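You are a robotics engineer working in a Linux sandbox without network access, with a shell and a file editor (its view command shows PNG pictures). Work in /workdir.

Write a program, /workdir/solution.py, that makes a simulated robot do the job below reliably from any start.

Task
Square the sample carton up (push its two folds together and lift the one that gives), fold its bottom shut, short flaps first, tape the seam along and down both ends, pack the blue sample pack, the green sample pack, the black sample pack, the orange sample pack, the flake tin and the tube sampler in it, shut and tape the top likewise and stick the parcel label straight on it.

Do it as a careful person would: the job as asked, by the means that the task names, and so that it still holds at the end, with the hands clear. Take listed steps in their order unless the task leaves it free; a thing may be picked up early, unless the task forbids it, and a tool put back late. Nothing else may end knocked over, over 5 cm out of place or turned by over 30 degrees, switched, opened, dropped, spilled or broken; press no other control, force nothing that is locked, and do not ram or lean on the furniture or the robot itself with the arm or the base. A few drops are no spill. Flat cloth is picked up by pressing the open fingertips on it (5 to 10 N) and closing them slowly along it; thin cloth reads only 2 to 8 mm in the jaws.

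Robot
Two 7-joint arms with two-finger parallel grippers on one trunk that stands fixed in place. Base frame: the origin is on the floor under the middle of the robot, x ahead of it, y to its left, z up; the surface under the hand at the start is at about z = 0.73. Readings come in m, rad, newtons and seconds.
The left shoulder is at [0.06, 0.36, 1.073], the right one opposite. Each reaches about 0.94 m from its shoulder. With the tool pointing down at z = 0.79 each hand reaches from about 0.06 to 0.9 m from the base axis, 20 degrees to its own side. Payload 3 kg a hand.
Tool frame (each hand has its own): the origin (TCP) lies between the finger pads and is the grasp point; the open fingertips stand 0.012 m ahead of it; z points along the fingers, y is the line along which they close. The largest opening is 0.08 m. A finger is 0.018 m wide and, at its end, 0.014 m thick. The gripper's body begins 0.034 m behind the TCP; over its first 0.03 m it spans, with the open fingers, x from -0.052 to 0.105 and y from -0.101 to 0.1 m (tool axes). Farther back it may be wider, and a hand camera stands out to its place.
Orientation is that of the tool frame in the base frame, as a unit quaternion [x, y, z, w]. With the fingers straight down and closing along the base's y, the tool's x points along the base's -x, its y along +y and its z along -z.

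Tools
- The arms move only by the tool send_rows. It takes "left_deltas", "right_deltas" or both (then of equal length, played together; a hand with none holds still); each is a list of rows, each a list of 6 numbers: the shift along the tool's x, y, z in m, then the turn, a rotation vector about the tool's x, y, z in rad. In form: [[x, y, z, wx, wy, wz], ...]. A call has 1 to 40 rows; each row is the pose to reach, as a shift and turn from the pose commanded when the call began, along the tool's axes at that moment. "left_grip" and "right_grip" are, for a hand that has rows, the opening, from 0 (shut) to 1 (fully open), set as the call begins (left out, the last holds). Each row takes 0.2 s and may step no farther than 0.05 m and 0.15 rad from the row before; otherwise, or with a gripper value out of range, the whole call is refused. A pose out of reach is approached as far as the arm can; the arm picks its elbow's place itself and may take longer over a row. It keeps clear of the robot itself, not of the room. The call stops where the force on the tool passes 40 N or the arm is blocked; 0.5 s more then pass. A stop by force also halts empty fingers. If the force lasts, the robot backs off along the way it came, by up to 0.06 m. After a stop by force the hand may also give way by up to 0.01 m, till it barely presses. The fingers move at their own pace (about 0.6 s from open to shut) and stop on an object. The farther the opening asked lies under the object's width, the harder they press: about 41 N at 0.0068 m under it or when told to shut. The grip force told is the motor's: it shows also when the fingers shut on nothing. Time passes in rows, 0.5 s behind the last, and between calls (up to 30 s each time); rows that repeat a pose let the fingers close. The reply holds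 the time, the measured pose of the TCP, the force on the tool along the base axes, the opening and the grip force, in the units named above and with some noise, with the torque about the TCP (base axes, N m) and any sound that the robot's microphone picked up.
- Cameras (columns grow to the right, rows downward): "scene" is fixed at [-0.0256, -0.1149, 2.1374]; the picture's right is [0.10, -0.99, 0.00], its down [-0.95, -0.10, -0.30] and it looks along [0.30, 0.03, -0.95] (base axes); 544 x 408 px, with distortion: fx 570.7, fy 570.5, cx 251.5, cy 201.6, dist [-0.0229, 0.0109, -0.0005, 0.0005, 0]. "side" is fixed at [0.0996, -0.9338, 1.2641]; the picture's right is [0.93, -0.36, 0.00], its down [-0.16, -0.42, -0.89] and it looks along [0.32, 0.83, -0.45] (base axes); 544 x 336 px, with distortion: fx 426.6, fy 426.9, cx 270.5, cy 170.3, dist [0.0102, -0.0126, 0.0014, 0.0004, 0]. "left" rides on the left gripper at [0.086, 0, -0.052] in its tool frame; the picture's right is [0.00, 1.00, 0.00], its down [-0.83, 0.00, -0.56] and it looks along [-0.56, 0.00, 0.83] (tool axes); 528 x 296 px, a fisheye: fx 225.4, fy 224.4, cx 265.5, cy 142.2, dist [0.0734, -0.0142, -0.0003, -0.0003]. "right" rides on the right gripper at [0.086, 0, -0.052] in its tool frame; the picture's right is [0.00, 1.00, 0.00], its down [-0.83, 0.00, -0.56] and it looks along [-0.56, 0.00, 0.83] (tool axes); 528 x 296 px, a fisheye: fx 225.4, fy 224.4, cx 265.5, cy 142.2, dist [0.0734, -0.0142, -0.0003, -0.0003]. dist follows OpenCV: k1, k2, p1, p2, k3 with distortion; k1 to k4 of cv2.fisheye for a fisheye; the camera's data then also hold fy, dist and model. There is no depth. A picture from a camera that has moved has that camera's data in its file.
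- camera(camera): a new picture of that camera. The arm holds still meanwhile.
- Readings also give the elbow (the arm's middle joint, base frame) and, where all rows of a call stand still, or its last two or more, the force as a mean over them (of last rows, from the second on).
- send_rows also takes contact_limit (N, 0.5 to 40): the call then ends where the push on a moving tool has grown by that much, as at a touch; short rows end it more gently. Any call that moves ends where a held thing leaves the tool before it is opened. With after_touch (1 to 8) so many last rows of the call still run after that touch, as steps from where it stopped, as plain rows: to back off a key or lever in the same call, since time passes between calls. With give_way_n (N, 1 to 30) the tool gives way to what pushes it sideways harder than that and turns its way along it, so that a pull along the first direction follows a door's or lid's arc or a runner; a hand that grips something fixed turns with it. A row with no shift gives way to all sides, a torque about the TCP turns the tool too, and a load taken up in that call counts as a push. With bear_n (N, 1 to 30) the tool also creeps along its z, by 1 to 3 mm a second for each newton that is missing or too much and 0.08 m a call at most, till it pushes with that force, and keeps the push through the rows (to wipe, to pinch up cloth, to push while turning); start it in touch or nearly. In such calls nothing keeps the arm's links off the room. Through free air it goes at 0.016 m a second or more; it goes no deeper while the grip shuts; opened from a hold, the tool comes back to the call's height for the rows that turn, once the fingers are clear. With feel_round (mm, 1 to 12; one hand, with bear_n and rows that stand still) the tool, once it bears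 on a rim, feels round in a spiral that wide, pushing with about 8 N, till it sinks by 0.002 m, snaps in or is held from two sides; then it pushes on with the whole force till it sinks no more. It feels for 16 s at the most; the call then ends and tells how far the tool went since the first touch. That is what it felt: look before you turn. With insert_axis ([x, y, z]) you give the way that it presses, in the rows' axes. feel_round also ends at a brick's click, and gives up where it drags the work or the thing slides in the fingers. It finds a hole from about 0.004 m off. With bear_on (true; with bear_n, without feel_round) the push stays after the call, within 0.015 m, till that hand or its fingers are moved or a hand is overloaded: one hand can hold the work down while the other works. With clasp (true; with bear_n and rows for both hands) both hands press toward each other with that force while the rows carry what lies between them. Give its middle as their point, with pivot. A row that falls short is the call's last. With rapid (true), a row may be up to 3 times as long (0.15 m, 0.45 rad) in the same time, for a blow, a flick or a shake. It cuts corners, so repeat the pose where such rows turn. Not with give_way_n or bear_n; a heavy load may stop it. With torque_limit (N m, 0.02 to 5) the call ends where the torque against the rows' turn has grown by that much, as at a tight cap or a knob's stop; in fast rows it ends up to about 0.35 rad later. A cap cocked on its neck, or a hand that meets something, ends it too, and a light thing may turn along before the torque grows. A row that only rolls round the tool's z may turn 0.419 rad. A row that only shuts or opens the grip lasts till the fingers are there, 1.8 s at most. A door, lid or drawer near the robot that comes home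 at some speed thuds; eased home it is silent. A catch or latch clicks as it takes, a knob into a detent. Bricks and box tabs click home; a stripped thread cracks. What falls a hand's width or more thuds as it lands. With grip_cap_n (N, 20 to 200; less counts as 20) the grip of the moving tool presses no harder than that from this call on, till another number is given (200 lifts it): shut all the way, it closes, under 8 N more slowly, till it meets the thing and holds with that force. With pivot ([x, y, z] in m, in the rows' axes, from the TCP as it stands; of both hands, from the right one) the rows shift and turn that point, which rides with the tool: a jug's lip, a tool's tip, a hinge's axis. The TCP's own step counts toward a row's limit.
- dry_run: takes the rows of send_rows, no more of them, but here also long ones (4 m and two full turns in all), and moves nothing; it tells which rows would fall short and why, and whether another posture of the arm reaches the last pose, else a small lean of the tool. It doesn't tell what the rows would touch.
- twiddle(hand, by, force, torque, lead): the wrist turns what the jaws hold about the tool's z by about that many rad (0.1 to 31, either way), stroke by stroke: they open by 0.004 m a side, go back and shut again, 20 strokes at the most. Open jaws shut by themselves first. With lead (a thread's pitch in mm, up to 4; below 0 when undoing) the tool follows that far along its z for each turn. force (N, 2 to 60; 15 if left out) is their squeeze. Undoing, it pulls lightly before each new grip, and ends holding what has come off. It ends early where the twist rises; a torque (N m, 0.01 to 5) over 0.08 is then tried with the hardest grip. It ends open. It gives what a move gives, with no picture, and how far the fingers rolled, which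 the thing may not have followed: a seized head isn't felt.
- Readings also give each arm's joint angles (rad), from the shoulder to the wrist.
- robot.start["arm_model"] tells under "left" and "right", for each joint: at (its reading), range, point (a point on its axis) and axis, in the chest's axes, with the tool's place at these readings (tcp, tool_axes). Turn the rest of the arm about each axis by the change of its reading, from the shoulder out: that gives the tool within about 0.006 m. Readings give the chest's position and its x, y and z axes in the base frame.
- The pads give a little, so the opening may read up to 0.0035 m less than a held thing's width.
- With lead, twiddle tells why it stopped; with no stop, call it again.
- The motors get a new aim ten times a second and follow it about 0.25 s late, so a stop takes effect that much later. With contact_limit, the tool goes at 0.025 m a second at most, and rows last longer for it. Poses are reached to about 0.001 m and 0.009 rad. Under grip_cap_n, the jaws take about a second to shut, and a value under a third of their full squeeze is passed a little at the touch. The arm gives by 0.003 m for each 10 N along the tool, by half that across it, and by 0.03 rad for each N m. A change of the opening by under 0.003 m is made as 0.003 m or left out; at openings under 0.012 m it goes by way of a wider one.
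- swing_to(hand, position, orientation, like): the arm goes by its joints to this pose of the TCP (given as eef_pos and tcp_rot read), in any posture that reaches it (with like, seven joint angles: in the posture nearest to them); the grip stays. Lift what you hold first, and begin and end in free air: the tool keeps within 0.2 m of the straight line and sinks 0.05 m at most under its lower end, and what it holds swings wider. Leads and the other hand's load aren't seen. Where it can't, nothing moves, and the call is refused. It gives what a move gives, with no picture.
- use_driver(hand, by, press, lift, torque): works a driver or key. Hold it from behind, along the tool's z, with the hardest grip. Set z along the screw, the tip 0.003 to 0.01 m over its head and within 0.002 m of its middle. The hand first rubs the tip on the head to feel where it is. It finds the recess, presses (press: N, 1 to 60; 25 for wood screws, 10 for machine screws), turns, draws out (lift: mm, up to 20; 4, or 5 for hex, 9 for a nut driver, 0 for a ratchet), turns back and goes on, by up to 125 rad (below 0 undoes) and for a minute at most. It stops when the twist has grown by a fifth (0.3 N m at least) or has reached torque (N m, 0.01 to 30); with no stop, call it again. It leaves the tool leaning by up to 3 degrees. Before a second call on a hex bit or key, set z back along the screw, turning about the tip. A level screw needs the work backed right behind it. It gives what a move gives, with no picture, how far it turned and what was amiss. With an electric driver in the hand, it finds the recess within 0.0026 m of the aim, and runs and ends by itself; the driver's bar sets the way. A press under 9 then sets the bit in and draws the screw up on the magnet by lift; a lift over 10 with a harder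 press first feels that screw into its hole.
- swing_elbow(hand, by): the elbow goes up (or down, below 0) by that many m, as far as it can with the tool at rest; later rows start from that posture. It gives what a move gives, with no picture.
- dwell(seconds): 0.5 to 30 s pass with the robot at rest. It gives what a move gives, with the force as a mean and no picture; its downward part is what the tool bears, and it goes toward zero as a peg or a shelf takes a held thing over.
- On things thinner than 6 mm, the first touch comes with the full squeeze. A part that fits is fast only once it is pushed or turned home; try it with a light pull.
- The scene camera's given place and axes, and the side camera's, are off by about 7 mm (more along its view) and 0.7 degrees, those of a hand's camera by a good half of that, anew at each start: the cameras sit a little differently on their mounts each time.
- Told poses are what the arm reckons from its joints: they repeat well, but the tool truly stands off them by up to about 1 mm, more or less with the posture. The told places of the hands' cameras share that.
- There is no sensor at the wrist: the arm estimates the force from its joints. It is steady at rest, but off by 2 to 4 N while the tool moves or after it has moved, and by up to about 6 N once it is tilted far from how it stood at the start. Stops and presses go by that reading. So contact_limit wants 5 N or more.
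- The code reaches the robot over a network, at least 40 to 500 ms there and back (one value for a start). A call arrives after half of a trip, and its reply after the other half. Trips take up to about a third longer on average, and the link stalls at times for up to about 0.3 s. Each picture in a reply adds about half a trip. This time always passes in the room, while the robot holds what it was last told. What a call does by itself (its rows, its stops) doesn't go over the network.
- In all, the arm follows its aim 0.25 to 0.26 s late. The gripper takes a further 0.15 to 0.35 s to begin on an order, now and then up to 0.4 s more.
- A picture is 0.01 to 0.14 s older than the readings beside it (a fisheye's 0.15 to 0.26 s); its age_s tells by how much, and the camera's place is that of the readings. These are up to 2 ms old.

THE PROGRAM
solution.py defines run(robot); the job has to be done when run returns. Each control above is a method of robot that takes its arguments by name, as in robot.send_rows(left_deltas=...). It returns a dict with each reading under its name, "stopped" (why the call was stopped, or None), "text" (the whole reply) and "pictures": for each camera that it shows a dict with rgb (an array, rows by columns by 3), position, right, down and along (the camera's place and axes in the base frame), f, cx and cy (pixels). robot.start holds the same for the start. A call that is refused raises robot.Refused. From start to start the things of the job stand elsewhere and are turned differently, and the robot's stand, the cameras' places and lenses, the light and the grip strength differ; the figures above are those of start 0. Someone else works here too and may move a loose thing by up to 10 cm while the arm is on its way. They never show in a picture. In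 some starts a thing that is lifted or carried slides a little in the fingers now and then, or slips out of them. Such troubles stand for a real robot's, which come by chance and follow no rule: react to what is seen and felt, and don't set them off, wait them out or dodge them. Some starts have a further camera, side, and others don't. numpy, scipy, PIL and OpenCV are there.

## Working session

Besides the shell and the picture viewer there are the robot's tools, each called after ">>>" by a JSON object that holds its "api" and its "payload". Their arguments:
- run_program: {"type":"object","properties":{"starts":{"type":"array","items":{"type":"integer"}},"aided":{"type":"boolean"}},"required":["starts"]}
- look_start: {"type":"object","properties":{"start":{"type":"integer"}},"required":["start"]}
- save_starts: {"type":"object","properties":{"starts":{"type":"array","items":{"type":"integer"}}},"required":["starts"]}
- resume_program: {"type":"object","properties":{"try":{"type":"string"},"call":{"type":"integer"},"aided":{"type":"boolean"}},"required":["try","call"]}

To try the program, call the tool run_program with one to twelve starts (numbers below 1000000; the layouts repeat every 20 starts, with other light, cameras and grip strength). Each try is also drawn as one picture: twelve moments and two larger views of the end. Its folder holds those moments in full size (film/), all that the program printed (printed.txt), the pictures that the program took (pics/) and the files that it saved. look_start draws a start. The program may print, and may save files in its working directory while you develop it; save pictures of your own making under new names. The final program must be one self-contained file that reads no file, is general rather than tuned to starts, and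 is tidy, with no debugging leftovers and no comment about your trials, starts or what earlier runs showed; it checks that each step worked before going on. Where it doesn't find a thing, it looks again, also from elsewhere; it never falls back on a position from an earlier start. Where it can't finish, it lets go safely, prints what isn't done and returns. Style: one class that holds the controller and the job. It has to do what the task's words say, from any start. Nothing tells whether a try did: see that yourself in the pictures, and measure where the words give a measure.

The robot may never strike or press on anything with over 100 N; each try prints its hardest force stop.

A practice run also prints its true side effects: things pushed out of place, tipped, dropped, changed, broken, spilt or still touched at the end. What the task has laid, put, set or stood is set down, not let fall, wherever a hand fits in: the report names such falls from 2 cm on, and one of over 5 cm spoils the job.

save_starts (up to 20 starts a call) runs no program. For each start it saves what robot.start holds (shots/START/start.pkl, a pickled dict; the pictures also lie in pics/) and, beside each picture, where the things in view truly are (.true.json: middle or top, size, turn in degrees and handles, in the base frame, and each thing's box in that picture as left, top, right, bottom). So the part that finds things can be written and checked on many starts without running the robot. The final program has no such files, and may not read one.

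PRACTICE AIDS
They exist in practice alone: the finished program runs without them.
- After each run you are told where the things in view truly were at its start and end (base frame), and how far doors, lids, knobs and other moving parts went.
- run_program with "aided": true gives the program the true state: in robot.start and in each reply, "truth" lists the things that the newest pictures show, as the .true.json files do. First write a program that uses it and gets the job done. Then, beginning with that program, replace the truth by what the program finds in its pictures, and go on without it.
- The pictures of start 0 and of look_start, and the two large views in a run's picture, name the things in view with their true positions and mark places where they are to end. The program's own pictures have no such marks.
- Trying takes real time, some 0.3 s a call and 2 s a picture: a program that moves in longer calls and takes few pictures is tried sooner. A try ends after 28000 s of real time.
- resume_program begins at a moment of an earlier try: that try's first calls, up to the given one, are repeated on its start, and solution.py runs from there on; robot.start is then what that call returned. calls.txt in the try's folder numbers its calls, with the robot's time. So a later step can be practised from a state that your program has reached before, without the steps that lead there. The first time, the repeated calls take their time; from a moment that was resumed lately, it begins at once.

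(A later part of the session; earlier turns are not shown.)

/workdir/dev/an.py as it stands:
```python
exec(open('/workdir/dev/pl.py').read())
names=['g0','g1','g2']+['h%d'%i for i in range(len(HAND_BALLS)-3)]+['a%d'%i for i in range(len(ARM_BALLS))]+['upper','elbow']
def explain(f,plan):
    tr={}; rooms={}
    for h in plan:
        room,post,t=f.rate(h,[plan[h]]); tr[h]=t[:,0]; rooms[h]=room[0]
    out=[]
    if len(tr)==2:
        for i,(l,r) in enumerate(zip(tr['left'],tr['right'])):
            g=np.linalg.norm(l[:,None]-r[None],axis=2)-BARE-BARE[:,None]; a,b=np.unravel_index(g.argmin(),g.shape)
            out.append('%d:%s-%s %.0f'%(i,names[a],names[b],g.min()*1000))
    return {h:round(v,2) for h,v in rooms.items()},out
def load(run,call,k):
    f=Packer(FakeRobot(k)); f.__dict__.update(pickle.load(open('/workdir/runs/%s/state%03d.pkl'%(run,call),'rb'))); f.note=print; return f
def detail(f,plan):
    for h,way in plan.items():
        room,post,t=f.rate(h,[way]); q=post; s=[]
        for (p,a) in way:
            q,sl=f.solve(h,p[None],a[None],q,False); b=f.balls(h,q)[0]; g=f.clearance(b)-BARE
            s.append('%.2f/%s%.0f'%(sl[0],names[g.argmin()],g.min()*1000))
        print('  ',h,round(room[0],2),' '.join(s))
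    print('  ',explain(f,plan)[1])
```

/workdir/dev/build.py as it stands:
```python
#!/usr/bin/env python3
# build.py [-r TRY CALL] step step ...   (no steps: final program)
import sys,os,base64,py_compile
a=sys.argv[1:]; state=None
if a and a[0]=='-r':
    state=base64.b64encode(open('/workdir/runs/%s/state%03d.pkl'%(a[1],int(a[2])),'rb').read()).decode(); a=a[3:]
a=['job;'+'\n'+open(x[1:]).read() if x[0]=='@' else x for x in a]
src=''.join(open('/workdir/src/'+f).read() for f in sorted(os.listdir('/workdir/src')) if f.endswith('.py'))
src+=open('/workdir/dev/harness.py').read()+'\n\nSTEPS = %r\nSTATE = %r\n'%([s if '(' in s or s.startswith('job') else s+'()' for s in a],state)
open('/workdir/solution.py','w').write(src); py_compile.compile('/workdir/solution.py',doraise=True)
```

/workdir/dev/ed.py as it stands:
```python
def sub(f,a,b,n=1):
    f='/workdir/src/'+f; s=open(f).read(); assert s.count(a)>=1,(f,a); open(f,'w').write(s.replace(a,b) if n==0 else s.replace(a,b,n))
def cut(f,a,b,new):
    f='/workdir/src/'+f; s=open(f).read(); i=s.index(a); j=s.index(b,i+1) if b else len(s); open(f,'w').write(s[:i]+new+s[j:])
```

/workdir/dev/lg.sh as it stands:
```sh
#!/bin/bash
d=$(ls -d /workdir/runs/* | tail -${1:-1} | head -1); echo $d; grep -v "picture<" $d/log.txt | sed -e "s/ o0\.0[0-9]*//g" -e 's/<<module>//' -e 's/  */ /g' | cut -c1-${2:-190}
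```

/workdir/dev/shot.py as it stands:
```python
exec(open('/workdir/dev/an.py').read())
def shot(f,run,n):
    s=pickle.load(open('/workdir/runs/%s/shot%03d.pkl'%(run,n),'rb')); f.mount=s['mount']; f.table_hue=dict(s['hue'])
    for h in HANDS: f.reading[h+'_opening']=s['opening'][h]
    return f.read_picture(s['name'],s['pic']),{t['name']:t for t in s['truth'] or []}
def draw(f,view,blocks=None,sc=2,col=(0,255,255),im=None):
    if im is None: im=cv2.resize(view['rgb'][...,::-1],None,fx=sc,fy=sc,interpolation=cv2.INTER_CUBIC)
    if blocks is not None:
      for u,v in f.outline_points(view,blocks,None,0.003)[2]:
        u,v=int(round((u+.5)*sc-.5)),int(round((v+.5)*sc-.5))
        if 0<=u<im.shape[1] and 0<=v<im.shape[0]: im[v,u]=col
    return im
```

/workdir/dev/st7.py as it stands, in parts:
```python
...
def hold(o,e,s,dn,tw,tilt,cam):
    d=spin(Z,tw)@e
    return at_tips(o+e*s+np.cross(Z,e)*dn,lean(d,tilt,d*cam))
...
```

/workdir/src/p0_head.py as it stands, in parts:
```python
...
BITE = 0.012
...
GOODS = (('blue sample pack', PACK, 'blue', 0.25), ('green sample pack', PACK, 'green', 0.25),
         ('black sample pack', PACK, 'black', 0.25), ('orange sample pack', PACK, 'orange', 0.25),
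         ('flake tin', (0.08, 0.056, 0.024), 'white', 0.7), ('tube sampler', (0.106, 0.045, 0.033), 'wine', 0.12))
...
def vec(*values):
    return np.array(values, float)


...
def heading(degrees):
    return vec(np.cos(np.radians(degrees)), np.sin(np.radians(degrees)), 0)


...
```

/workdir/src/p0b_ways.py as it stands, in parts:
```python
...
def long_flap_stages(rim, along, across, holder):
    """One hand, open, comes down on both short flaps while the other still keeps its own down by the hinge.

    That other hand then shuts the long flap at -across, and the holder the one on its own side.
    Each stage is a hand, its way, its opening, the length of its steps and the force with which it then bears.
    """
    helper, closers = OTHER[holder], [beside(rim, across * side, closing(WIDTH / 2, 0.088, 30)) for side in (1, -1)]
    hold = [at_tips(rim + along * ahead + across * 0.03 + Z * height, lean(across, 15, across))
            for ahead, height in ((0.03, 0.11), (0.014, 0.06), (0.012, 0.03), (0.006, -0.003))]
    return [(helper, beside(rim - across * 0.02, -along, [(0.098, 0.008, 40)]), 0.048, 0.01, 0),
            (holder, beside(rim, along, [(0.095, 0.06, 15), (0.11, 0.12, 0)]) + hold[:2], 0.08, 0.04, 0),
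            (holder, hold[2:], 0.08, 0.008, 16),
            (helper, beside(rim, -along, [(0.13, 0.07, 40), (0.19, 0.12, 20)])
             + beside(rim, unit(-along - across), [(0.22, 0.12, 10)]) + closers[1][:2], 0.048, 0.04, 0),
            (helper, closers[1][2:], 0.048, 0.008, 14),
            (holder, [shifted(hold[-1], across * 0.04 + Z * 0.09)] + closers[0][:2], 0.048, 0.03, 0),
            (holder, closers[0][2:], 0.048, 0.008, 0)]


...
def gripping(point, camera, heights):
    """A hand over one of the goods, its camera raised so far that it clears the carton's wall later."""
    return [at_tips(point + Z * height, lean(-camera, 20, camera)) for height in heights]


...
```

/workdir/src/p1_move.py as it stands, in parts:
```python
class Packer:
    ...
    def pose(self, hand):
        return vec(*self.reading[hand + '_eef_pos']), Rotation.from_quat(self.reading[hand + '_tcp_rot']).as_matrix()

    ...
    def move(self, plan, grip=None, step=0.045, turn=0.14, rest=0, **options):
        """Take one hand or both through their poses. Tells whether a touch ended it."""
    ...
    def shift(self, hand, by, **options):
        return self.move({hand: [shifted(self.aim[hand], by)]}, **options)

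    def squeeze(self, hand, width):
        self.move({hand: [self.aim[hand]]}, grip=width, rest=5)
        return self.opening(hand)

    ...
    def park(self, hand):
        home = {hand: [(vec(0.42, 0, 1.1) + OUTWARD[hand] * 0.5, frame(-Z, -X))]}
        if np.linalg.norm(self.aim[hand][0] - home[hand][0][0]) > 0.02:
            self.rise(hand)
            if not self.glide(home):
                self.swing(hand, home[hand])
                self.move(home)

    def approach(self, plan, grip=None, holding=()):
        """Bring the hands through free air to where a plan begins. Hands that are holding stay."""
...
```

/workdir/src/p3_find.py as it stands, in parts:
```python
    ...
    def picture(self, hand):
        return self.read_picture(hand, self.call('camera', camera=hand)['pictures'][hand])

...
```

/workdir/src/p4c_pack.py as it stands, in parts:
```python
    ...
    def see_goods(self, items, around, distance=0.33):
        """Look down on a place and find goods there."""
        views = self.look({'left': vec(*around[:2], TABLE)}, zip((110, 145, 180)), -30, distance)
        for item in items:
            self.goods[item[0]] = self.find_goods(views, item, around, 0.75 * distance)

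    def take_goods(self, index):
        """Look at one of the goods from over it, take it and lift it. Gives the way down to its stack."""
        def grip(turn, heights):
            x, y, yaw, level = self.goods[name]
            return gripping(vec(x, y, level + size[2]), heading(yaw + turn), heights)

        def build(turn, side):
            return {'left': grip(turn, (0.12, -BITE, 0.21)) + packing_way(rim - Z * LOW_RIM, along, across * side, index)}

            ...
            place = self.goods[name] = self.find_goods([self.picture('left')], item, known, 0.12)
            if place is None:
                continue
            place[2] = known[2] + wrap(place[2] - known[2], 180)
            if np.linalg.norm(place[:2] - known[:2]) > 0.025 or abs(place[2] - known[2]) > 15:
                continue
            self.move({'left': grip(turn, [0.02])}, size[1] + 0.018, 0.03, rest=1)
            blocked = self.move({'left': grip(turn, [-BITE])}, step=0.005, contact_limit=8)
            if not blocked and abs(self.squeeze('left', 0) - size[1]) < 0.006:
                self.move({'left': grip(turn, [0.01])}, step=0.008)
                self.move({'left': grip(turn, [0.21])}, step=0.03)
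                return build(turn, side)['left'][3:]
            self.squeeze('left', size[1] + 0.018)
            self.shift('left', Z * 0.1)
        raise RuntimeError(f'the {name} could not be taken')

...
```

>>> {"api": "resume_program", "payload": {"try": "063_start6", "call": 169, "aided": true}}

```text
start 6: the program ran to its end; ended at 505 s after 56 calls; force stops 0; side effects: wj sample blue broken; picture: runs/064_start6/film.png
truly, at the start (base frame, m): sample carton middle [0.462, -0.043, 0.732], turned -86.0 degrees; sample pack middle [0.351, 0.16, 0.752], turned 0.0 degrees; sample carton inside top [0.417, -0.046, 0.813], turned -86.0 degrees; sample pack middle [0.439, 0.16, 0.752], turned 0.0 degrees; sample pack middle [0.527, 0.16, 0.752], turned 0.0 degrees; sample pack middle [0.615, 0.16, 0.752], turned 0.0 degrees; flake tin middle [0.402, 0.282, 0.753], turned -90.0 degrees; tube sampler middle [0.552, 0.282, 0.757], turned -90.0 degrees; parcel label middle [0.527, -0.57, 0.805], turned -89.0 degrees; sample board middle [0.482, 0.212, 0.735], turned -90.0 degrees; sample carton back top flap middle [0.564, -0.196, 0.741], turned to 0.1 degrees (shut 90.0, open 0.0); sample carton back wall middle [0.473, -0.202, 0.741], turned to 178.0 degrees (shut 90.0, open 0.0); red tape gun middle [0.509, -0.404, 0.759], turned -8.0 degrees; sample carton right wall middle [0.475, -0.237, 0.735], turned to 2.0 degrees (shut 90.0, open 0.0); muslin middle [0.663, 0.44, 0.752], its own corners [[0.67, 0.476, 0.731], [0.763, 0.472, 0.75], [0.599, 0.44, 0.772], [0.529, 0.456, 0.735]], 20% lying open; sample carton back bottom flap middle [0.382, -0.209, 0.741], turned to 0.1 degrees (shut 90.0, open 0.0)
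truly, at the end (base frame, m): sample carton middle [0.431, 0.001, 0.782], turned 39.0 degrees; sample pack middle [0.34, 0.168, 0.752], turned 0.0 degrees; sample carton inside top [0.483, -0.062, 0.738], turned 39.0 degrees; sample pack middle [0.437, 0.167, 0.752], turned 0.0 degrees; sample pack middle [0.525, 0.167, 0.752], turned 0.0 degrees; sample pack middle [0.613, 0.166, 0.752], turned 0.0 degrees; flake tin middle [0.402, 0.288, 0.753], turned -90.0 degrees; tube sampler middle [0.552, 0.287, 0.757], turned -90.0 degrees; parcel label middle [0.527, -0.57, 0.805], turned -89.0 degrees; sample carton front top flap middle [0.408, 0.028, 0.854], turned to -59.8 degrees (shut 90.0, open 0.0); sample board middle [0.481, 0.218, 0.735], turned -90.0 degrees; sample carton front bottom flap middle [0.457, -0.03, 0.732], turned to 90.2 degrees (shut 90.0, open 0.0); sample carton right top flap middle [0.573, 0.012, 0.87], turned to -0.0 degrees (shut 90.0, open 0.0); sample carton right wall middle [0.573, 0.012, 0.782], turned to 89.8 degrees (shut 90.0, open 0.0); sample carton right bottom flap middle [0.542, -0.014, 0.736], turned to 89.9 degrees (shut 90.0, open 0.0); sample carton left top flap middle [0.393, -0.136, 0.87], turned to 0.1 degrees (shut 90.0, open 0.0)
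truly, parts that move: sample carton back top flap turns from 90 (shut) to 0 (open) degrees: 0.1 at the start, -102.8 to 1.8 on the way, -60 at the end; sample carton back wall turns from 90 (shut) to 0 (open) degrees: 178 at the start, 90.2 to 178 on the way, 90.2 at the end; sample carton right wall turns from 90 (shut) to 0 (open) degrees: 2 at the start, 2 to 89.8 on the way, 89.8 at the end; sample carton back bottom flap turns from 90 (shut) to 0 (open) degrees: 0.1 at the start, 0.1 to 90.2 on the way, 90.1 at the end; sample carton right bottom flap turns from 90 (shut) to 0 (open) degrees: 90 at the start, 89.9 to 90 on the way, 89.9 at the end; sample carton front bottom flap turns from 90 (shut) to 0 (open) degrees: 90.2 at the start, 90.2 to 90.3 on the way, 90.2 at the end; sample carton left bottom flap turns from 90 (shut) to 0 (open) degrees: 90 at the start, 89.9 to 90 on the way, 89.9 at the end; sample carton right top flap turns from 90 (shut) to 0 (open) degrees: -0 at the start, -0 to -0 on the way, -0 at the end
spread_long_flaps() done: call 178 t=431 cpu 0.7
FAILED in pack() RuntimeError('the blue sample pack could not be taken') [('pack', 1328), ('pack_one', 1312), ('take_goods', 1308)]
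```

```bash
cd /workdir && grep -v "elbow" runs/064_start6/log.txt | sed -e 's/<<module>//' -e 's/  */ /g' | cut -c1-250 | head -60; python3 - <<'E'
exec(open('dev/shot.py').read())
import glob
f=load('063_start6',169,6)
ns=[int(x[-7:-4]) for x in sorted(glob.glob('runs/064_start6/shot*.pkl'))]; print(ns)
ims=[draw(f,shot(f,'064_start6',n)[0],None,sc=1) for n in ns[:6]]
cv2.imwrite('v/a.png',np.vstack([np.hstack(ims[i:i+2]) for i in (0,2,4)]))
E
```

```text
==== spread_long_flaps()
rank (90,) [ 0.9255 -3.4278]
#170 414s glide<approach<work_astride l p[ 0.4542 -0.0762 0.9552] F[ 0.5 0. -1.3] o0.0481 r p[ 0.4514 -0.196 0.9547] F[-1.3 -2.7 1.6] o0.0478 
#171 415s work_astride<spread_long_flaps l p[ 0.4527 -0.0764 0.9075] F[ 0.9 -0.2 0.4] o0.0481 r p[ 0.4504 -0.1945 0.9073] F[-0.7 -0.6 -0.5] o0.0478 
#172 419s work_astride<spread_long_flaps l p[ 0.4542 -0.0001 0.8372] F[-2. 3.9 3.7] o0.0481 r p[ 0.4493 -0.2715 0.8364] F[-1.7 -4.5 5.6] o0.0478 
 T bT=-102 fT=-102
#173 421s work_astride<spread_long_flaps 
#174 426s work_astride<spread_long_flaps l p[0.3941 0.0403 0.8363] F[1.9 0.6 2.2] o0.0481 r p[ 0.5665 -0.1658 0.8367] F[-1.7 -3.8 4.5] o0.0476 
 T bT=-103 fT=-103 c=[0.43,0.001,0.782],39.0,90 in=[0.482,-0.062,0.738]
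#175 428s work_astride<spread_long_flaps l p[0.3947 0.0413 0.9755] F[ 2.1 -0.8 -1.5] o0.0481 r p[ 0.5664 -0.1657 0.9755] F[ 0.3 -2. 1.4] o0.0478 
 T bT=-60 fT=-60 c=[0.431,0.001,0.782],39.0,90 in=[0.483,-0.062,0.738]
rank (120, 240) [ 1. 1. 1. -1.2969]
#176 431s glide<begin<look l p[0.4175 0.0481 1.0567] F[-0.1 -1.1 -1.9] o0.0800 r p[ 0.4172 -0.1724 1.0568] F[-1.5 0.2 1. ] o0.0798 
#177 431s picture<look<view_carton left 
#178 431s picture<look<view_carton right 
refit [ 0.481 -0.0617 39.5173 89.6293 -60.2108 0.0068 -62.7165 2.2691] 0.662
==== pack()
#179 433s glide<rise<park r p[ 0.4186 -0.1721 1.0792] F[ 0.1 -1.2 1.3] o0.0798 
#180 435s glide<park<pack r p[ 0.4206 -0.501 1.1012] F[-0.1 -0.7 0.4] o0.0798 
rank (110,) [1. 1. 1.]
#182 438s glide<begin<look l p[0.4899 0.188 0.9703] F[-1.3 -0.7 0. ] o0.0800 
#183 438s picture<look<see_goods left 
tube sampler [ 0.5495 0.2898 -0.1465] 1.022 1.0 0.211
flake tin [ 0.4014 0.2914 -1.6615] 0.749 0.69 0.898
orange sample pack [ 0.6106 0.1692 89.3692] 0.75 0.786 0.4
black sample pack [ 0.5235 0.1689 87.6163] 0.955 0.803 0.551
green sample pack [ 0.4353 0.169 89.6522] 0.857 0.985 0.463
blue sample pack [ 0.3461 0.172 89.9007] 1.005 0.829 0.494
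rank (0, 1) [ 0.9909 0.9909 0.3455 -2. ]
#184 441s glide<approach<take_goods l p[0.3455 0.1681 0.8948] F[-1.4 -0.6 0.2] o0.0800 
#185 441s picture<take_goods<pack_one left 
blue sample pack [ 0.3447 0.1705 89.5456] 1.042 0.661 0.475
#186 443s take_goods<pack_one<pack l p[0.3446 0.1663 0.7954] F[-2.3 -0.3 -0.4] o0.0741 
#187 445s take_goods<pack_one<pack l p[0.3447 0.1663 0.7637] F[-1.1 -0.1 -0.5] o0.0741 
#188 447s squeeze<take_goods<pack_one l p[0.3448 0.1664 0.7639] F[-1.1 -0.7 -0.6] o0.0481 heard: crack
#189 449s squeeze<take_goods<pack_one l p[0.3448 0.1664 0.7639] F[-1. -0.8 -0.5] o0.0741 
#190 451s take_goods<pack_one<pack l p[0.3445 0.1661 0.8631] F[-1.5 -1.2 -0.4] o0.0741 
rank (0, 1) [ 0.9877 0.9877 0.3432 -2. ]
#191 452s glide<approach<take_goods l p[0.3446 0.1662 0.8953] F[-1.4 -1.2 -1.1] o0.0800 
#192 452s picture<take_goods<pack_one left 
blue sample pack [ 0.3452 0.171 89.243 ] 0.941 0.661 0.476
#193 454s take_goods<pack_one<pack l p[0.3453 0.1678 0.7946] F[-1.7 -0.1 0. ] o0.0741 
#194 456s take_goods<pack_one<pack l p[0.3455 0.1673 0.7633] F[-0.8 -0.7 2.1] o0.0741 
#195 458s squeeze<take_goods<pack_one l p[0.3455 0.1673 0.7633] F[-0.7 -0.5 2. ] o0.0471 
#196 460s squeeze<take_goods<pack_one l p[0.3455 0.1673 0.7633] F[-0.8 -0.6 2. ] o0.0741 
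#197 461s take_goods<pack_one<pack l p[0.3455 0.1673 0.8637] F[-1.7 -0.3 -0.9] o0.0741 
rank (0, 1) [ 0.9845 0.9845 0.3473 -2. ]
#198 463s glide<approach<take_goods l p[0.3453 0.1671 0.8955] F[-1.1 0. -1.8] o0.0800 
#199 463s picture<take_goods<pack_one left 
blue sample pack [ 0.3426 0.171 88.8595] 0.925 0.661 0.468
#200 465s take_goods<pack_one<pack l p[0.3425 0.1671 0.7949] F[-2. -0.3 0.5] o0.0741 
#201 467s take_goods<pack_one<pack l p[0.3424 0.167 0.7633] F[-1. 0.1 0.6] o0.0741 
#202 469s squeeze<take_goods<pack_one l p[0.3425 0.1668 0.7635] F[-0.8 0.2 0.5] o0.0467 
#203 472s squeeze<take_goods<pack_one l p[0.3425 0.1668 0.7635] F[-0.9 0.2 0.3] o0.0736 
#204 473s take_goods<pack_one<pack l p[0.3427 0.1673 0.8633] F[-1.1 0.9 -0.7] o0.0736 
rank (0, 1) [ 0.9607 0.9607 0.3278 -2. ]
#205 474s glide<approach<take_goods l p[0.3426 0.1673 0.8951] F[-1.7 -0.1 0.8] o0.0798 
#206 474s picture<take_goods<pack_one left 
blue sample pack [ 0.3391 0.1712 88.3973] 0.923 0.645 0.482
#207 476s take_goods<pack_one<pack l p[0.3389 0.1668 0.7952] F[-1.3 -0.2 -0.4] o0.0736 
[177, 178, 183, 185, 192, 199, 206, 213, 220]
```

View /workdir/v/a.png

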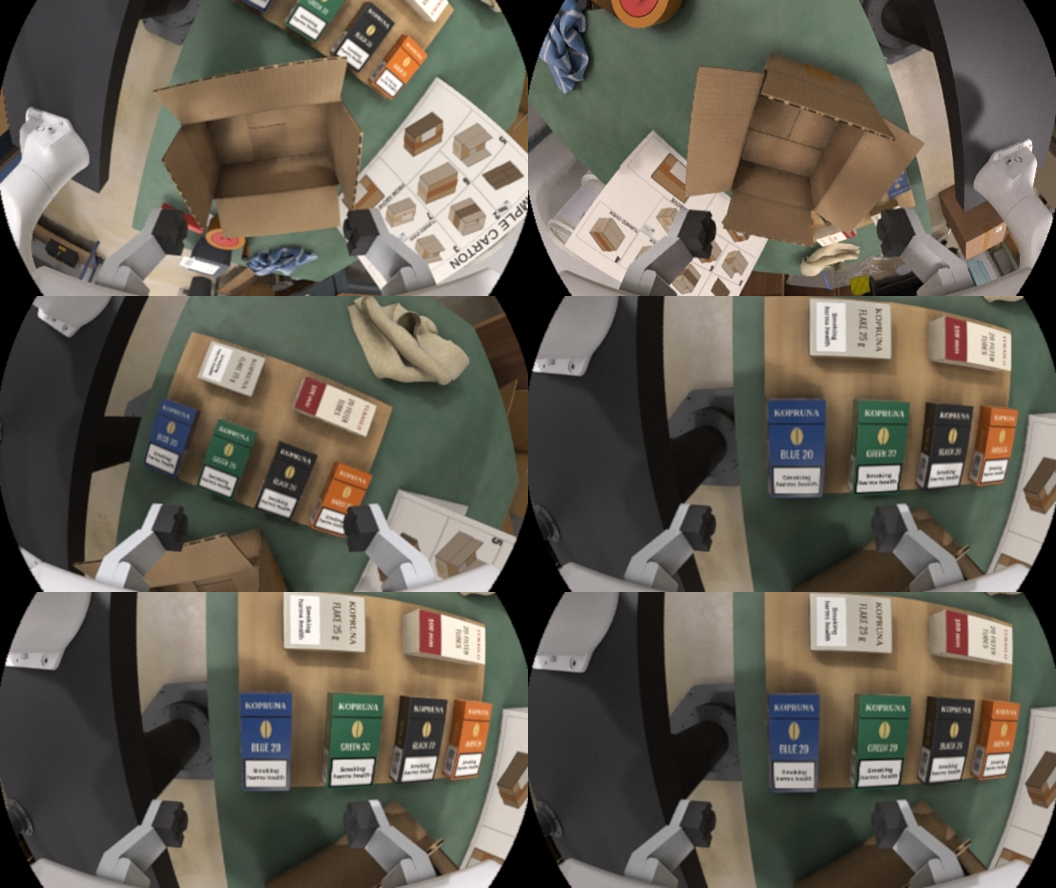

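```bash
cd /workdir && cat > dev/x1.py <<'E'
job.park('right'); job.see_goods(GOODS[::-1], job.places['board'])
for index in (0,4,5):
    name,size,*_=GOODS[index]; x,y,yaw,level=job.goods[name]; cam=heading(yaw if index==0 else yaw+180)
    g=lambda *h: gripping(vec(x,y,level+size[2]),cam,h)
    job.approach({'left':g(0.12,0.02)},size[1]+0.018); job.move({'left':g(0.02,-BITE)},step=0.02,rest=1)
    for under in (0,1,2,3,4,5,6,7,8,10):
        o=job.squeeze('left',size[1]-under/1000); crack='crack' in job.reading['text']
        print(name,under,'%.4f'%o,job.reading['left_grip_force'],crack)
        job.squeeze('left',size[1]+0.008)
        if crack: break
    job.shift('left',Z*0.12)
E
python3 dev/build.py -r 064_start6 178 @dev/x1.py
```

```text
(no output)
```

>>> {"api": "resume_program", "payload": {"try": "064_start6", "call": 178, "aided": true}}

```text
start 6: the program ran to its end; ended at 549 s after 58 calls; force stops 0; side effects: wj sample tubes broken; picture: runs/065_start6/film.png
truly, at the start (base frame, m): sample carton middle [0.462, -0.043, 0.732], turned -86.0 degrees; sample pack middle [0.351, 0.16, 0.752], turned 0.0 degrees; sample carton inside top [0.417, -0.046, 0.813], turned -86.0 degrees; sample pack middle [0.439, 0.16, 0.752], turned 0.0 degrees; sample pack middle [0.527, 0.16, 0.752], turned 0.0 degrees; sample pack middle [0.615, 0.16, 0.752], turned 0.0 degrees; flake tin middle [0.402, 0.282, 0.753], turned -90.0 degrees; tube sampler middle [0.552, 0.282, 0.757], turned -90.0 degrees; parcel label middle [0.527, -0.57, 0.805], turned -89.0 degrees; sample board middle [0.482, 0.212, 0.735], turned -90.0 degrees; sample carton back top flap middle [0.564, -0.196, 0.741], turned to 0.1 degrees (shut 90.0,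 open 0.0); sample carton back wall middle [0.473, -0.202, 0.741], turned to 178.0 degrees (shut 90.0, open 0.0); red tape gun middle [0.509, -0.404, 0.759], turned -8.0 degrees; sample carton right wall middle [0.475, -0.237, 0.735], turned to 2.0 degrees (shut 90.0, open 0.0); muslin middle [0.663, 0.44, 0.752], its own corners [[0.67, 0.476, 0.731], [0.763, 0.472, 0.75], [0.599, 0.44, 0.772], [0.529, 0.456, 0.735]], 20% lying open; sample carton back bottom flap middle [0.382, -0.209, 0.741], turned to 0.1 degrees (shut 90.0, open 0.0)
truly, at the end (base frame, m): sample carton middle [0.431, 0.001, 0.782], turned 39.0 degrees; sample pack middle [0.347, 0.167, 0.752], turned 0.0 degrees; sample carton inside top [0.483, -0.062, 0.738], turned 39.0 degrees; sample pack middle [0.437, 0.167, 0.752], turned 0.0 degrees; sample pack middle [0.525, 0.167, 0.752], turned 0.0 degrees; sample pack middle [0.613, 0.166, 0.752], turned 0.0 degrees; flake tin middle [0.402, 0.292, 0.753], turned -91.0 degrees; tube sampler middle [0.552, 0.29, 0.757], turned -90.0 degrees; parcel label middle [0.527, -0.57, 0.805], turned -89.0 degrees; sample board middle [0.481, 0.218, 0.735], turned -90.0 degrees; muslin middle [0.663, 0.44, 0.752], its own corners [[0.67, 0.476, 0.731], [0.763, 0.472, 0.75], [0.599, 0.44, 0.772], [0.529, 0.456, 0.735]], 20% lying open; sample carton right top flap middle [0.573, 0.012, 0.87], turned to -0.0 degrees (shut 90.0, open 0.0); sample carton right wall middle [0.573, 0.012, 0.782], turned to 89.8 degrees (shut 90.0, open 0.0); sample carton front top flap middle [0.408, 0.028, 0.854], turned to -59.8 degrees (shut 90.0, open 0.0); sample carton right bottom flap middle [0.542, -0.014, 0.736], turned to 89.9 degrees (shut 90.0, open 0.0); label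 feeder middle [0.553, -0.569, 0.767], turned -89.0 degrees
truly, parts that move: sample carton back top flap turns from 90 (shut) to 0 (open) degrees: 0.1 at the start, -102.8 to 1 on the way, -60 at the end; sample carton back wall turns from 90 (shut) to 0 (open) degrees: 178 at the start, 90.2 to 178 on the way, 90.2 at the end; sample carton right wall turns from 90 (shut) to 0 (open) degrees: 2 at the start, 2 to 89.8 on the way, 89.8 at the end; sample carton back bottom flap turns from 90 (shut) to 0 (open) degrees: 0.1 at the start, 0.1 to 90.1 on the way, 90.1 at the end; sample carton front top flap turns from 90 (shut) to 0 (open) degrees: -0.5 at the start, -102.6 to -0.5 on the way, -59.8 at the end; sample carton left top flap turns from 90 (shut) to 0 (open) degrees: 0.1 at the start, 0.1 to 0.1 on the way, 0.1 at the end; sample carton right top flap turns from 90 (shut) to 0 (open) degrees: -0 at the start, -0 to -0 on the way, -0 at the end; sample carton left wall turns from 90 (shut) to 0 (open) degrees: 89.8 at the start, 89.8 to 89.8 on the way, 89.8 at the end
blue sample pack 0 0.0561 0.2 False
blue sample pack 1 0.0557 2.9 False
blue sample pack 2 0.0552 6.5 False
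blue sample pack 3 0.0552 8.0 False
blue sample pack 4 0.0550 12.2 False
blue sample pack 5 0.0547 16.2 False
blue sample pack 6 0.0545 20.3 False
blue sample pack 7 0.0543 24.6 False
blue sample pack 8 0.0531 25.2 False
blue sample pack 10 0.0522 30.2 False
flake tin 0 0.0561 0.3 False
flake tin 1 0.0557 19.8 False
flake tin 2 0.0557 20.3 False
flake tin 3 0.0557 20.7 False
flake tin 4 0.0557 16.7 False
flake tin 5 0.0557 20.6 False
flake tin 6 0.0554 25.5 False
flake tin 7 0.0554 33.5 False
flake tin 8 0.0552 41.3 False
flake tin 10 0.0554 38.4 False
tube sampler 0 0.0453 0.1 False
tube sampler 1 0.0444 0.1 True
job;
job.park('right'); job.see_goods(GO done: call 236 t=549 cpu 1.6
```

```bash
cd /workdir && grep -v "elbow" runs/065_start6/log.txt | sed -e 's/<<module>//' -e 's/  */ /g' | cut -c1-250 | tail -14; grep "^tube\|^flake\|^blue" runs/065_start6/log.txt; tail -8 runs/065_start6/calls.txt | cut -c1-300; ls runs/065_start6 runs/065_start6/film; python3 - <<'E'
exec(open('dev/shot.py').read())
f=load('063_start6',169,6)
v,T=shot(f,'065_start6',183); print(T['tube sampler'],T['flake tin'])
E
```

```text
#223 524s squeeze l p[0.4061 0.2916 0.7638] F[-0.1 0.7 0. ] o0.0554 
#224 526s squeeze l p[0.4061 0.2916 0.7638] F[-0.1 0.6 0. ] o0.0644 
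#225 528s squeeze l p[0.4061 0.2916 0.7638] F[-0.1 0.5 0. ] o0.0552 
#226 530s squeeze l p[0.4061 0.2916 0.7638] F[-0.2 0.6 0. ] o0.0644 
#227 532s squeeze l p[0.4061 0.2916 0.7638] F[-0.2 0.5 0. ] o0.0554 
#228 534s squeeze l p[0.4061 0.2916 0.7638] F[-0.2 0.5 0. ] o0.0644 
#229 536s <module> l p[0.406 0.2915 0.8844] F[-0.8 -0.5 -1.4] o0.0644 
#230 537s glide<approach l p[0.5551 0.2898 0.9048] F[-1.7 -1.6 -0.9] o0.0644 
#231 539s <module> l p[0.5531 0.2913 0.7737] F[-1.8 -1. 0.1] o0.0644 
#232 542s squeeze l p[0.5531 0.2912 0.7738] F[-1.8 -1.2 0.2] o0.0453 
#233 544s squeeze l p[0.5531 0.2912 0.7738] F[-1.8 -1.1 0.2] o0.0534 
#234 546s squeeze l p[0.5528 0.2903 0.7735] F[-1.1 -0.6 -0.3] o0.0444 heard: crack
#235 548s squeeze l p[0.5528 0.2903 0.7735] F[-1. -0.4 -0.2] o0.0534 
#236 549s <module> l p[0.5526 0.2909 0.8941] F[-1.3 0.3 -1.8] o0.0534 
tube sampler [ 0.5497  0.2906 -0.1493] 1.051 0.985 0.216
flake tin [ 0.4017  0.292  -1.852 ] 0.735 0.672 0.9
blue sample pack [ 0.3466  0.1724 89.4461] 1.012 0.814 0.497
229 535.5 s send_rows
230 537.1 s send_rows
231 539.3 s send_rows
232 541.5 s send_rows
233 543.6 s send_rows
234 546.0 s send_rows
235 548.2 s send_rows
236 549.4 s send_rows
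runs/065_start6:
calls.txt
film
film.png
ik.pkl
log.txt
pics
printed.txt
shot183.pkl
solution.py
state236.pkl

runs/065_start6/film:
00_411s.png
01_435s.png
02_435s.png
03_460s.png
04_460s.png
05_486s.png
06_486s.png
07_513s.png
08_513s.png
09_541s.png
10_541s.png
11_549s.png
{'name': 'tube sampler', 'centre': [0.552, 0.287, 0.757], 'size': [0.045, 0.106, 0.033], 'yaw': -90.0, 'tilt': 0, 'foot_top_z': [0.741, 0.774]} {'name': 'flake tin', 'centre': [0.402, 0.288, 0.753], 'size': [0.056, 0.08, 0.024], 'yaw': -90.0, 'tilt': 0, 'foot_top_z': [0.741, 0.765]}
```

```bash
cd /workdir && cat > dev/x1.py <<'E'
job.park('right'); job.see_goods(GOODS[::-1], job.places['board'])
name,size,*_=GOODS[5]; x,y,yaw,level=job.goods[name]; cam=heading(yaw+180)
g=lambda *h: gripping(vec(x,y,level+size[2]),cam,h)
job.approach({'left':g(0.12,0.02)},size[1]+0.018); job.move({'left':g(0.02,-BITE)},step=0.02,rest=1)
for w in (49,46,45.2,45,44.8,44.6,44.4,44.2,44,43.8,43.5,43,42):
    o=job.squeeze('left',w/1000); crack='crack' in job.reading['text']
    print(name,w,'%.4f'%o,job.reading['left_grip_force'],crack,job.pose('left')[0])
    if crack: break
    if job.reading['left_grip_force']>1:
        job.shift('left',Z*0.01,step=0.005,rest=2); print('   lifted',[t['centre'] for t in job.reading['truth'] if 'tube' in t['name']],job.reading['left_grip_force']); job.shift('left',-Z*0.01,step=0.005,rest=2)
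    if w<46: job.squeeze('left',0.0485)
job.picture('left')
print(job.squeeze('left',0.03),job.reading['left_grip_force'])
E
python3 dev/build.py -r 064_start6 178 @dev/x1.py
```

```text
(no output)
```

>>> {"api": "resume_program", "payload": {"try": "064_start6", "call": 178, "aided": true}}

```text
start 6: the program ran to its end; ended at 515 s after 47 calls; force stops 0; side effects: wj sample tubes broken; wj sample tubes is still touched; picture: runs/066_start6/film.png
truly, at the start (base frame, m): sample carton middle [0.462, -0.043, 0.732], turned -86.0 degrees; sample pack middle [0.351, 0.16, 0.752], turned 0.0 degrees; sample carton inside top [0.417, -0.046, 0.813], turned -86.0 degrees; sample pack middle [0.439, 0.16, 0.752], turned 0.0 degrees; sample pack middle [0.527, 0.16, 0.752], turned 0.0 degrees; sample pack middle [0.615, 0.16, 0.752], turned 0.0 degrees; flake tin middle [0.402, 0.282, 0.753], turned -90.0 degrees; tube sampler middle [0.552, 0.282, 0.757], turned -90.0 degrees; parcel label middle [0.527, -0.57, 0.805], turned -89.0 degrees; sample board middle [0.482, 0.212, 0.735], turned -90.0 degrees; sample carton back top flap middle [0.564, -0.196, 0.741], turned to 0.1 degrees (shut 90.0, open 0.0); sample carton back wall middle [0.473, -0.202, 0.741], turned to 178.0 degrees (shut 90.0, open 0.0); red tape gun middle [0.509, -0.404, 0.759], turned -8.0 degrees; sample carton right wall middle [0.475, -0.237, 0.735], turned to 2.0 degrees (shut 90.0, open 0.0); muslin middle [0.663, 0.44, 0.752], its own corners [[0.67, 0.476, 0.731], [0.763, 0.472, 0.75], [0.599, 0.44, 0.772], [0.529, 0.456, 0.735]], 20% lying open; sample carton back bottom flap middle [0.382, -0.209, 0.741], turned to 0.1 degrees (shut 90.0, open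 0.0)
truly, at the end (base frame, m): sample carton middle [0.431, 0.001, 0.782], turned 39.0 degrees; sample pack middle [0.349, 0.167, 0.752], turned 0.0 degrees; sample carton inside top [0.483, -0.062, 0.738], turned 39.0 degrees; sample pack middle [0.437, 0.167, 0.752], turned 0.0 degrees; sample pack middle [0.525, 0.167, 0.752], turned 0.0 degrees; sample pack middle [0.613, 0.166, 0.752], turned 0.0 degrees; flake tin middle [0.402, 0.288, 0.753], turned -90.0 degrees; tube sampler middle [0.552, 0.289, 0.757], turned -91.0 degrees; parcel label middle [0.527, -0.57, 0.805], turned -89.0 degrees; sample board middle [0.481, 0.218, 0.735], turned -90.0 degrees; muslin middle [0.663, 0.44, 0.752], its own corners [[0.67, 0.476, 0.731], [0.763, 0.472, 0.75], [0.599, 0.44, 0.772], [0.529, 0.456, 0.735]], 20% lying open; sample carton right wall middle [0.573, 0.012, 0.782], turned to 89.8 degrees (shut 90.0, open 0.0); sample carton right top flap middle [0.573, 0.012, 0.87], turned to -0.0 degrees (shut 90.0, open 0.0); sample carton right bottom flap middle [0.542, -0.014, 0.736], turned to 89.9 degrees (shut 90.0, open 0.0); sample carton front top flap middle [0.408, 0.028, 0.854], turned to -59.8 degrees (shut 90.0, open 0.0); sample carton front bottom flap middle [0.457, -0.03, 0.732], turned to 90.2 degrees (shut 90.0, open 0.0)
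truly, parts that move: sample carton back top flap turns from 90 (shut) to 0 (open) degrees: 0.1 at the start, -60 to 0.1 on the way, -60 at the end; sample carton back wall turns from 90 (shut) to 0 (open) degrees: 178 at the start, 90.2 to 178 on the way, 90.2 at the end; sample carton right wall turns from 90 (shut) to 0 (open) degrees: 2 at the start, 2 to 89.8 on the way, 89.8 at the end; sample carton back bottom flap turns from 90 (shut) to 0 (open) degrees: 0.1 at the start, 0.1 to 0.1 on the way, 0.1 at the end; sample carton left top flap turns from 90 (shut) to 0 (open) degrees: 0.1 at the start, 0.1 to 0.1 on the way, 0.1 at the end; sample carton front top flap turns from 90 (shut) to 0 (open) degrees: -59.8 at the start, -59.8 to -59.8 on the way, -59.8 at the end; sample carton right top flap turns from 90 (shut) to 0 (open) degrees: -0 at the start, -0 to -0 on the way, -0 at the end; sample carton left wall turns from 90 (shut) to 0 (open) degrees: 89.8 at the start, 89.8 to 89.8 on the way, 89.8 at the end
tube sampler 49 0.0490 0.0 False [0.5536 0.2898 0.7741]
tube sampler 46 0.0460 0.1 False [0.5536 0.2898 0.7741]
tube sampler 45.2 0.0460 0.0 False [0.5536 0.2898 0.7741]
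tube sampler 45 0.0451 0.1 False [0.5536 0.2898 0.7741]
tube sampler 44.8 0.0451 0.0 False [0.5536 0.2898 0.7741]
tube sampler 44.6 0.0451 0.1 False [0.5536 0.2898 0.7741]
tube sampler 44.4 0.0446 2.8 False [0.5536 0.2898 0.7741]
   lifted [[0.552, 0.29, 0.767]] 3.6
tube sampler 44.2 0.0446 3.7 False [0.5539 0.2893 0.774 ]
   lifted [[0.552, 0.289, 0.767]] 3.7
tube sampler 44 0.0444 4.1 False [0.5541 0.2893 0.7739]
   lifted [[0.552, 0.289, 0.767]] 3.8
tube sampler 43.8 0.0444 3.5 False [0.5538 0.2894 0.7739]
   lifted [[0.552, 0.289, 0.767]] 3.9
tube sampler 43.5 0.0444 4.4 False [0.5539 0.2893 0.7738]
   lifted [[0.552, 0.289, 0.767]] 4.5
tube sampler 43 0.0442 7.3 False [0.5534 0.2894 0.774 ]
   lifted [[0.552, 0.289, 0.768]] 7.4
tube sampler 42 0.0442 7.8 False [0.5538 0.2896 0.7737]
   lifted [[0.552, 0.289, 0.768]] 8.2
0.0354 24.5
job;
job.park('right'); job.see_goods(GO done: call 225 t=515 cpu 1.6
```

```bash
cd /workdir && python3 - <<'E'
exec(open('dev/ed.py').read())
sub('p4c_pack.py','''            if not blocked and abs(self.squeeze('left', 0) - size[1]) < 0.006:
''','''            if not blocked and self.grip_gently(size[1]):
''')
sub('p4c_pack.py','''    def take_goods(''','''    def grip_gently(self, width):
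        """The goods crush in a full grip, or when the jaws meet them at speed: close on them in small steps."""
        for spare in (0.0044, 0.0012, -0.002):
            self.squeeze('left', width + spare)
        return self.holds_goods()

    def holds_goods(self):
        return self.reading['left_grip_force'] > 1.5

    def take_goods(''')
sub('p0b_ways.py','''(0.006, -0.003))]''','''(0.006, -0.004))]''')
sub('p0b_ways.py','''(holder, hold[2:], 0.08, 0.008, 16)''','''(holder, hold[2:], 0.08, 0.008, 0)''')
E
python3 dev/build.py -r 064_start6 178 pack
```

```text
(no output)
```

>>> {"api": "resume_program", "payload": {"try": "064_start6", "call": 178, "aided": true}}

```text
start 6: the program ran to its end; ended at 486 s after 34 calls; force stops 1, the hardest at 40 N; side effects: wj sample green is still touched; wj carton right top is still touched; picture: runs/067_start6/film.png
truly, at the start (base frame, m): sample carton middle [0.462, -0.043, 0.732], turned -86.0 degrees; sample pack middle [0.351, 0.16, 0.752], turned 0.0 degrees; sample carton inside top [0.417, -0.046, 0.813], turned -86.0 degrees; sample pack middle [0.439, 0.16, 0.752], turned 0.0 degrees; sample pack middle [0.527, 0.16, 0.752], turned 0.0 degrees; sample pack middle [0.615, 0.16, 0.752], turned 0.0 degrees; flake tin middle [0.402, 0.282, 0.753], turned -90.0 degrees; tube sampler middle [0.552, 0.282, 0.757], turned -90.0 degrees; parcel label middle [0.527, -0.57, 0.805], turned -89.0 degrees; sample board middle [0.482, 0.212, 0.735], turned -90.0 degrees; sample carton back top flap middle [0.564, -0.196, 0.741], turned to 0.1 degrees (shut 90.0, open 0.0); sample carton back wall middle [0.473, -0.202, 0.741], turned to 178.0 degrees (shut 90.0, open 0.0); red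 tape gun middle [0.509, -0.404, 0.759], turned -8.0 degrees; sample carton right wall middle [0.475, -0.237, 0.735], turned to 2.0 degrees (shut 90.0, open 0.0); muslin middle [0.663, 0.44, 0.752], its own corners [[0.67, 0.476, 0.731], [0.763, 0.472, 0.75], [0.599, 0.44, 0.772], [0.529, 0.456, 0.735]], 20% lying open; sample carton back bottom flap middle [0.382, -0.209, 0.741], turned to 0.1 degrees (shut 90.0, open 0.0)
truly, at the end (base frame, m): sample carton middle [0.449, -0.05, 0.782], turned 31.0 degrees; sample pack middle [0.512, -0.074, 0.749], turned 31.0 degrees; sample carton inside top [0.491, -0.12, 0.738], turned 31.0 degrees; sample pack middle [0.468, -0.071, 0.9], turned 40.0 degrees; sample pack middle [0.525, 0.167, 0.752], turned 0.0 degrees; sample pack middle [0.613, 0.166, 0.752], turned 0.0 degrees; flake tin middle [0.402, 0.288, 0.753], turned -90.0 degrees; tube sampler middle [0.552, 0.287, 0.757], turned -90.0 degrees; parcel label middle [0.527, -0.57, 0.805], turned -89.0 degrees; sample carton front top flap middle [0.431, -0.019, 0.853], turned to -61.1 degrees (shut 90.0, open 0.0); sample carton right top flap middle [0.592, -0.059, 0.87], turned to -0.7 degrees (shut 90.0, open 0.0); sample carton left top flap middle [0.391, -0.181, 0.87], turned to -1.0 degrees (shut 90.0, open 0.0); sample carton right wall middle [0.592, -0.059, 0.782], turned to 89.8 degrees (shut 90.0, open 0.0); sample carton back top flap middle [0.552, -0.22, 0.854], turned to -59.1 degrees (shut 90.0, open 0.0); sample carton front bottom flap middle [0.47, -0.085, 0.732], turned to 90.1 degrees (shut 90.0, open 0.0); sample carton back wall middle [0.534, -0.19, 0.782], turned to 90.2 degrees (shut 90.0, open 0.0)
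truly, parts that move: sample carton back top flap turns from 90 (shut) to 0 (open) degrees: 0.1 at the start, -60 to 0.1 on the way, -59.1 at the end; sample carton back wall turns from 90 (shut) to 0 (open) degrees: 178 at the start, 90.2 to 178 on the way, 90.2 at the end; sample carton right wall turns from 90 (shut) to 0 (open) degrees: 2 at the start, 2 to 89.8 on the way, 89.8 at the end; sample carton back bottom flap turns from 90 (shut) to 0 (open) degrees: 0.1 at the start, 0.1 to 90.1 on the way, 90.1 at the end; sample carton left top flap turns from 90 (shut) to 0 (open) degrees: 0.1 at the start, -1 to 0.1 on the way, -1 at the end; sample carton front top flap turns from 90 (shut) to 0 (open) degrees: -59.8 at the start, -99.8 to -59.7 on the way, -61.1 at the end; sample carton right top flap turns from 90 (shut) to 0 (open) degrees: -0 at the start, -0.7 to 0.2 on the way, -0.7 at the end; sample carton left wall turns from 90 (shut) to 0 (open) degrees: 89.8 at the start, 89.8 to 89.8 on the way, 89.8 at the end
FAILED in pack() RuntimeError('stopped in row 5 (left hand): the force on the tool passed its limit at 40 N (the readings are from after the stop); the commanded pose is now the measured one') [('pack', 1337), ('pack_one', 1324), ('move', 536)]
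```

```bash
cd /workdir; dev/lg.sh | grep -v "elbow\|squeeze<grip_g" | cut -c1-170
```

```text
/workdir/runs/067_start6
==== pack()
#179 432s glide<rise<park r p[ 0.418 -0.1728 1.0799] F[ 0.6 -0.5 2.2] 
#180 435s glide<park<pack r p[ 0.4199 -0.5001 1.1005] F[-1. 0. 1.4] 
rank (110,) [1. 1. 1.]
#182 438s glide<begin<look l p[0.4896 0.1882 0.9699] F[-1.5 0.5 0.9] 
tube sampler [ 0.5496 0.2901 -0.1959] 1.024 0.985 0.218
flake tin [ 0.4015 0.2915 -1.356 ] 0.753 0.69 0.901
orange sample pack [ 0.6107 0.169 88.8658] 0.748 0.8 0.404
black sample pack [ 0.523 0.1692 88.5241] 0.966 0.818 0.554
green sample pack [ 0.4357 0.172 90.4603] 0.848 0.716 0.47
blue sample pack [ 0.3461 0.1719 89.3009] 1.004 0.814 0.493
rank (0, 1) [ 0.9858 0.9858 0.3509 -2. ]
#184 441s glide<approach<take_goods l p[0.3455 0.1678 0.8953] F[-0.8 0.2 -1.4] 
blue sample pack [ 0.3499 0.1707 89.5756] 1.04 0.677 0.518
#186 443s take_goods<pack_one<pack l p[0.3501 0.1665 0.7945] F[-1.6 1.1 -0.9] 
#187 445s take_goods<pack_one<pack l p[0.35 0.1665 0.7628] F[-2.3 0. 0. ] 
#191 452s take_goods<pack_one<pack l p[0.3498 0.1669 0.7845] F[-0.5 -1.1 -2.4] 
#192 454s take_goods<pack_one<pack l p[0.3507 0.1677 0.9848] F[ 0.2 -0.1 -1.8] 
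#193 456s glide<approach<pack_one l p[ 0.4932 -0.0513 0.9831] F[-2.1 0.4 0.6] 
 T pack10+1=0.020,0.001,0.974,y0,t24
 T pack10+1=0.020,0.000,0.973,y0,t24
#195 458s pack_one<pack l p[ 0.4993 -0.0486 0.8305] F[-2.4 0.4 -1.1] 
 T pack3+1=0.027,-0.001,0.821,y0,t24
#196 461s pack_one<pack l p[ 0.5093 -0.0437 0.7747] F[-2.5 1. -0.6] the left forearm leant on something, up to 21 N
 T c=[0.431,0.0,0.782],39.0,90 in=[0.483,-0.063,0.738] pack1+1=0.037,-0.004,0.766,y0,t24
short [ 0.0024 -0.0033 0.0044]
#197 463s squeeze<pack_one<pack l p[ 0.5092 -0.0433 0.7748] F[-2.3 0.6 -0.1] the left forearm leant on something, up to 24 N
 T pack0+1=0.044,-0.003,0.749,y1,t0
#198 466s pack_one<pack l p[ 0.4939 -0.0522 0.9845] F[-1.6 0.5 -0.3] the left forearm leant on something, up to 22 N
 T lT=-1 in=[0.483,-0.064,0.738] pack0+1=0.043,-0.004,0.749,y1,t0
#199 467s pack_one<pack l p[ 0.4932 -0.0513 1.0141] F[-1.4 0.4 0.7] 
rank (0, 1) [ 1. 1. 1. -2.]
#201 469s glide<approach<take_goods l p[0.4369 0.1679 0.8949] F[-1.3 -2.1 0.6] 
green sample pack [ 0.4368 0.1691 89.8978] 0.93 0.871 0.477
#203 471s take_goods<pack_one<pack l p[0.4365 0.1651 0.7951] F[-0.6 1.1 2.8] 
 T fT=-100 c=[0.434,-0.007,0.782],38.0,89 in=[0.486,-0.072,0.74] pack0+1=0.040,-0.013,0.751,y0,t1
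#204 473s take_goods<pack_one<pack l p[0.437 0.165 0.763] F[-2.9 -0.6 1.5] 
 T fT=-82 c=[0.435,-0.024,0.774],31.0,58 in=[0.483,-0.103,0.779] pack1+1=0.020,-0.017,0.778,y-8,t32
 T fT=-81 c=[0.435,-0.024,0.774],31.0,57 in=[0.483,-0.104,0.78] pack1+1=0.020,-0.010,0.774,y-9,t33
 T fT=-80 c=[0.435,-0.024,0.773],31.0,57
 T c=[0.435,-0.024,0.774],31.0,57
#208 480s take_goods<pack_one<pack l p[0.4362 0.1654 0.7847] F[-2.3 -0.5 -1.5] 
 T fT=-69 c=[0.436,-0.026,0.775],31.0,61 in=[0.484,-0.106,0.776] pack1+1=0.019,-0.013,0.772,y-9,t29
#209 482s take_goods<pack_one<pack l p[0.4369 0.1643 0.9847] F[-1.8 -1.4 -1.4] 
 T fT=-61 c=[0.449,-0.05,0.782],31.0,90 in=[0.491,-0.12,0.738] pack0+1=0.016,-0.029,0.749,y-9,t0
#210 484s glide<approach<pack_one l p[ 0.474 -0.0691 0.9814] F[-1.7 0.5 0.5] 
 T bT=-59 pack10-1=-0.014,0.001,0.971,y0,t20
#212 486s pack_one<pack l p[ 0.4716 -0.0702 0.9105] F[-2.2 0.7 2.1] stopped in row 5 (left hand): the force on the tool passed its limit at 40 N (the readings are from af
 T rT=-1 pack7-1=-0.016,0.001,0.900,y-1,t20
FAILED RuntimeError('stopped in row 5 (left hand): the force on the tool passed its limit at 40 N (the readings are from after the stop); the commanded pose is now the me
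```

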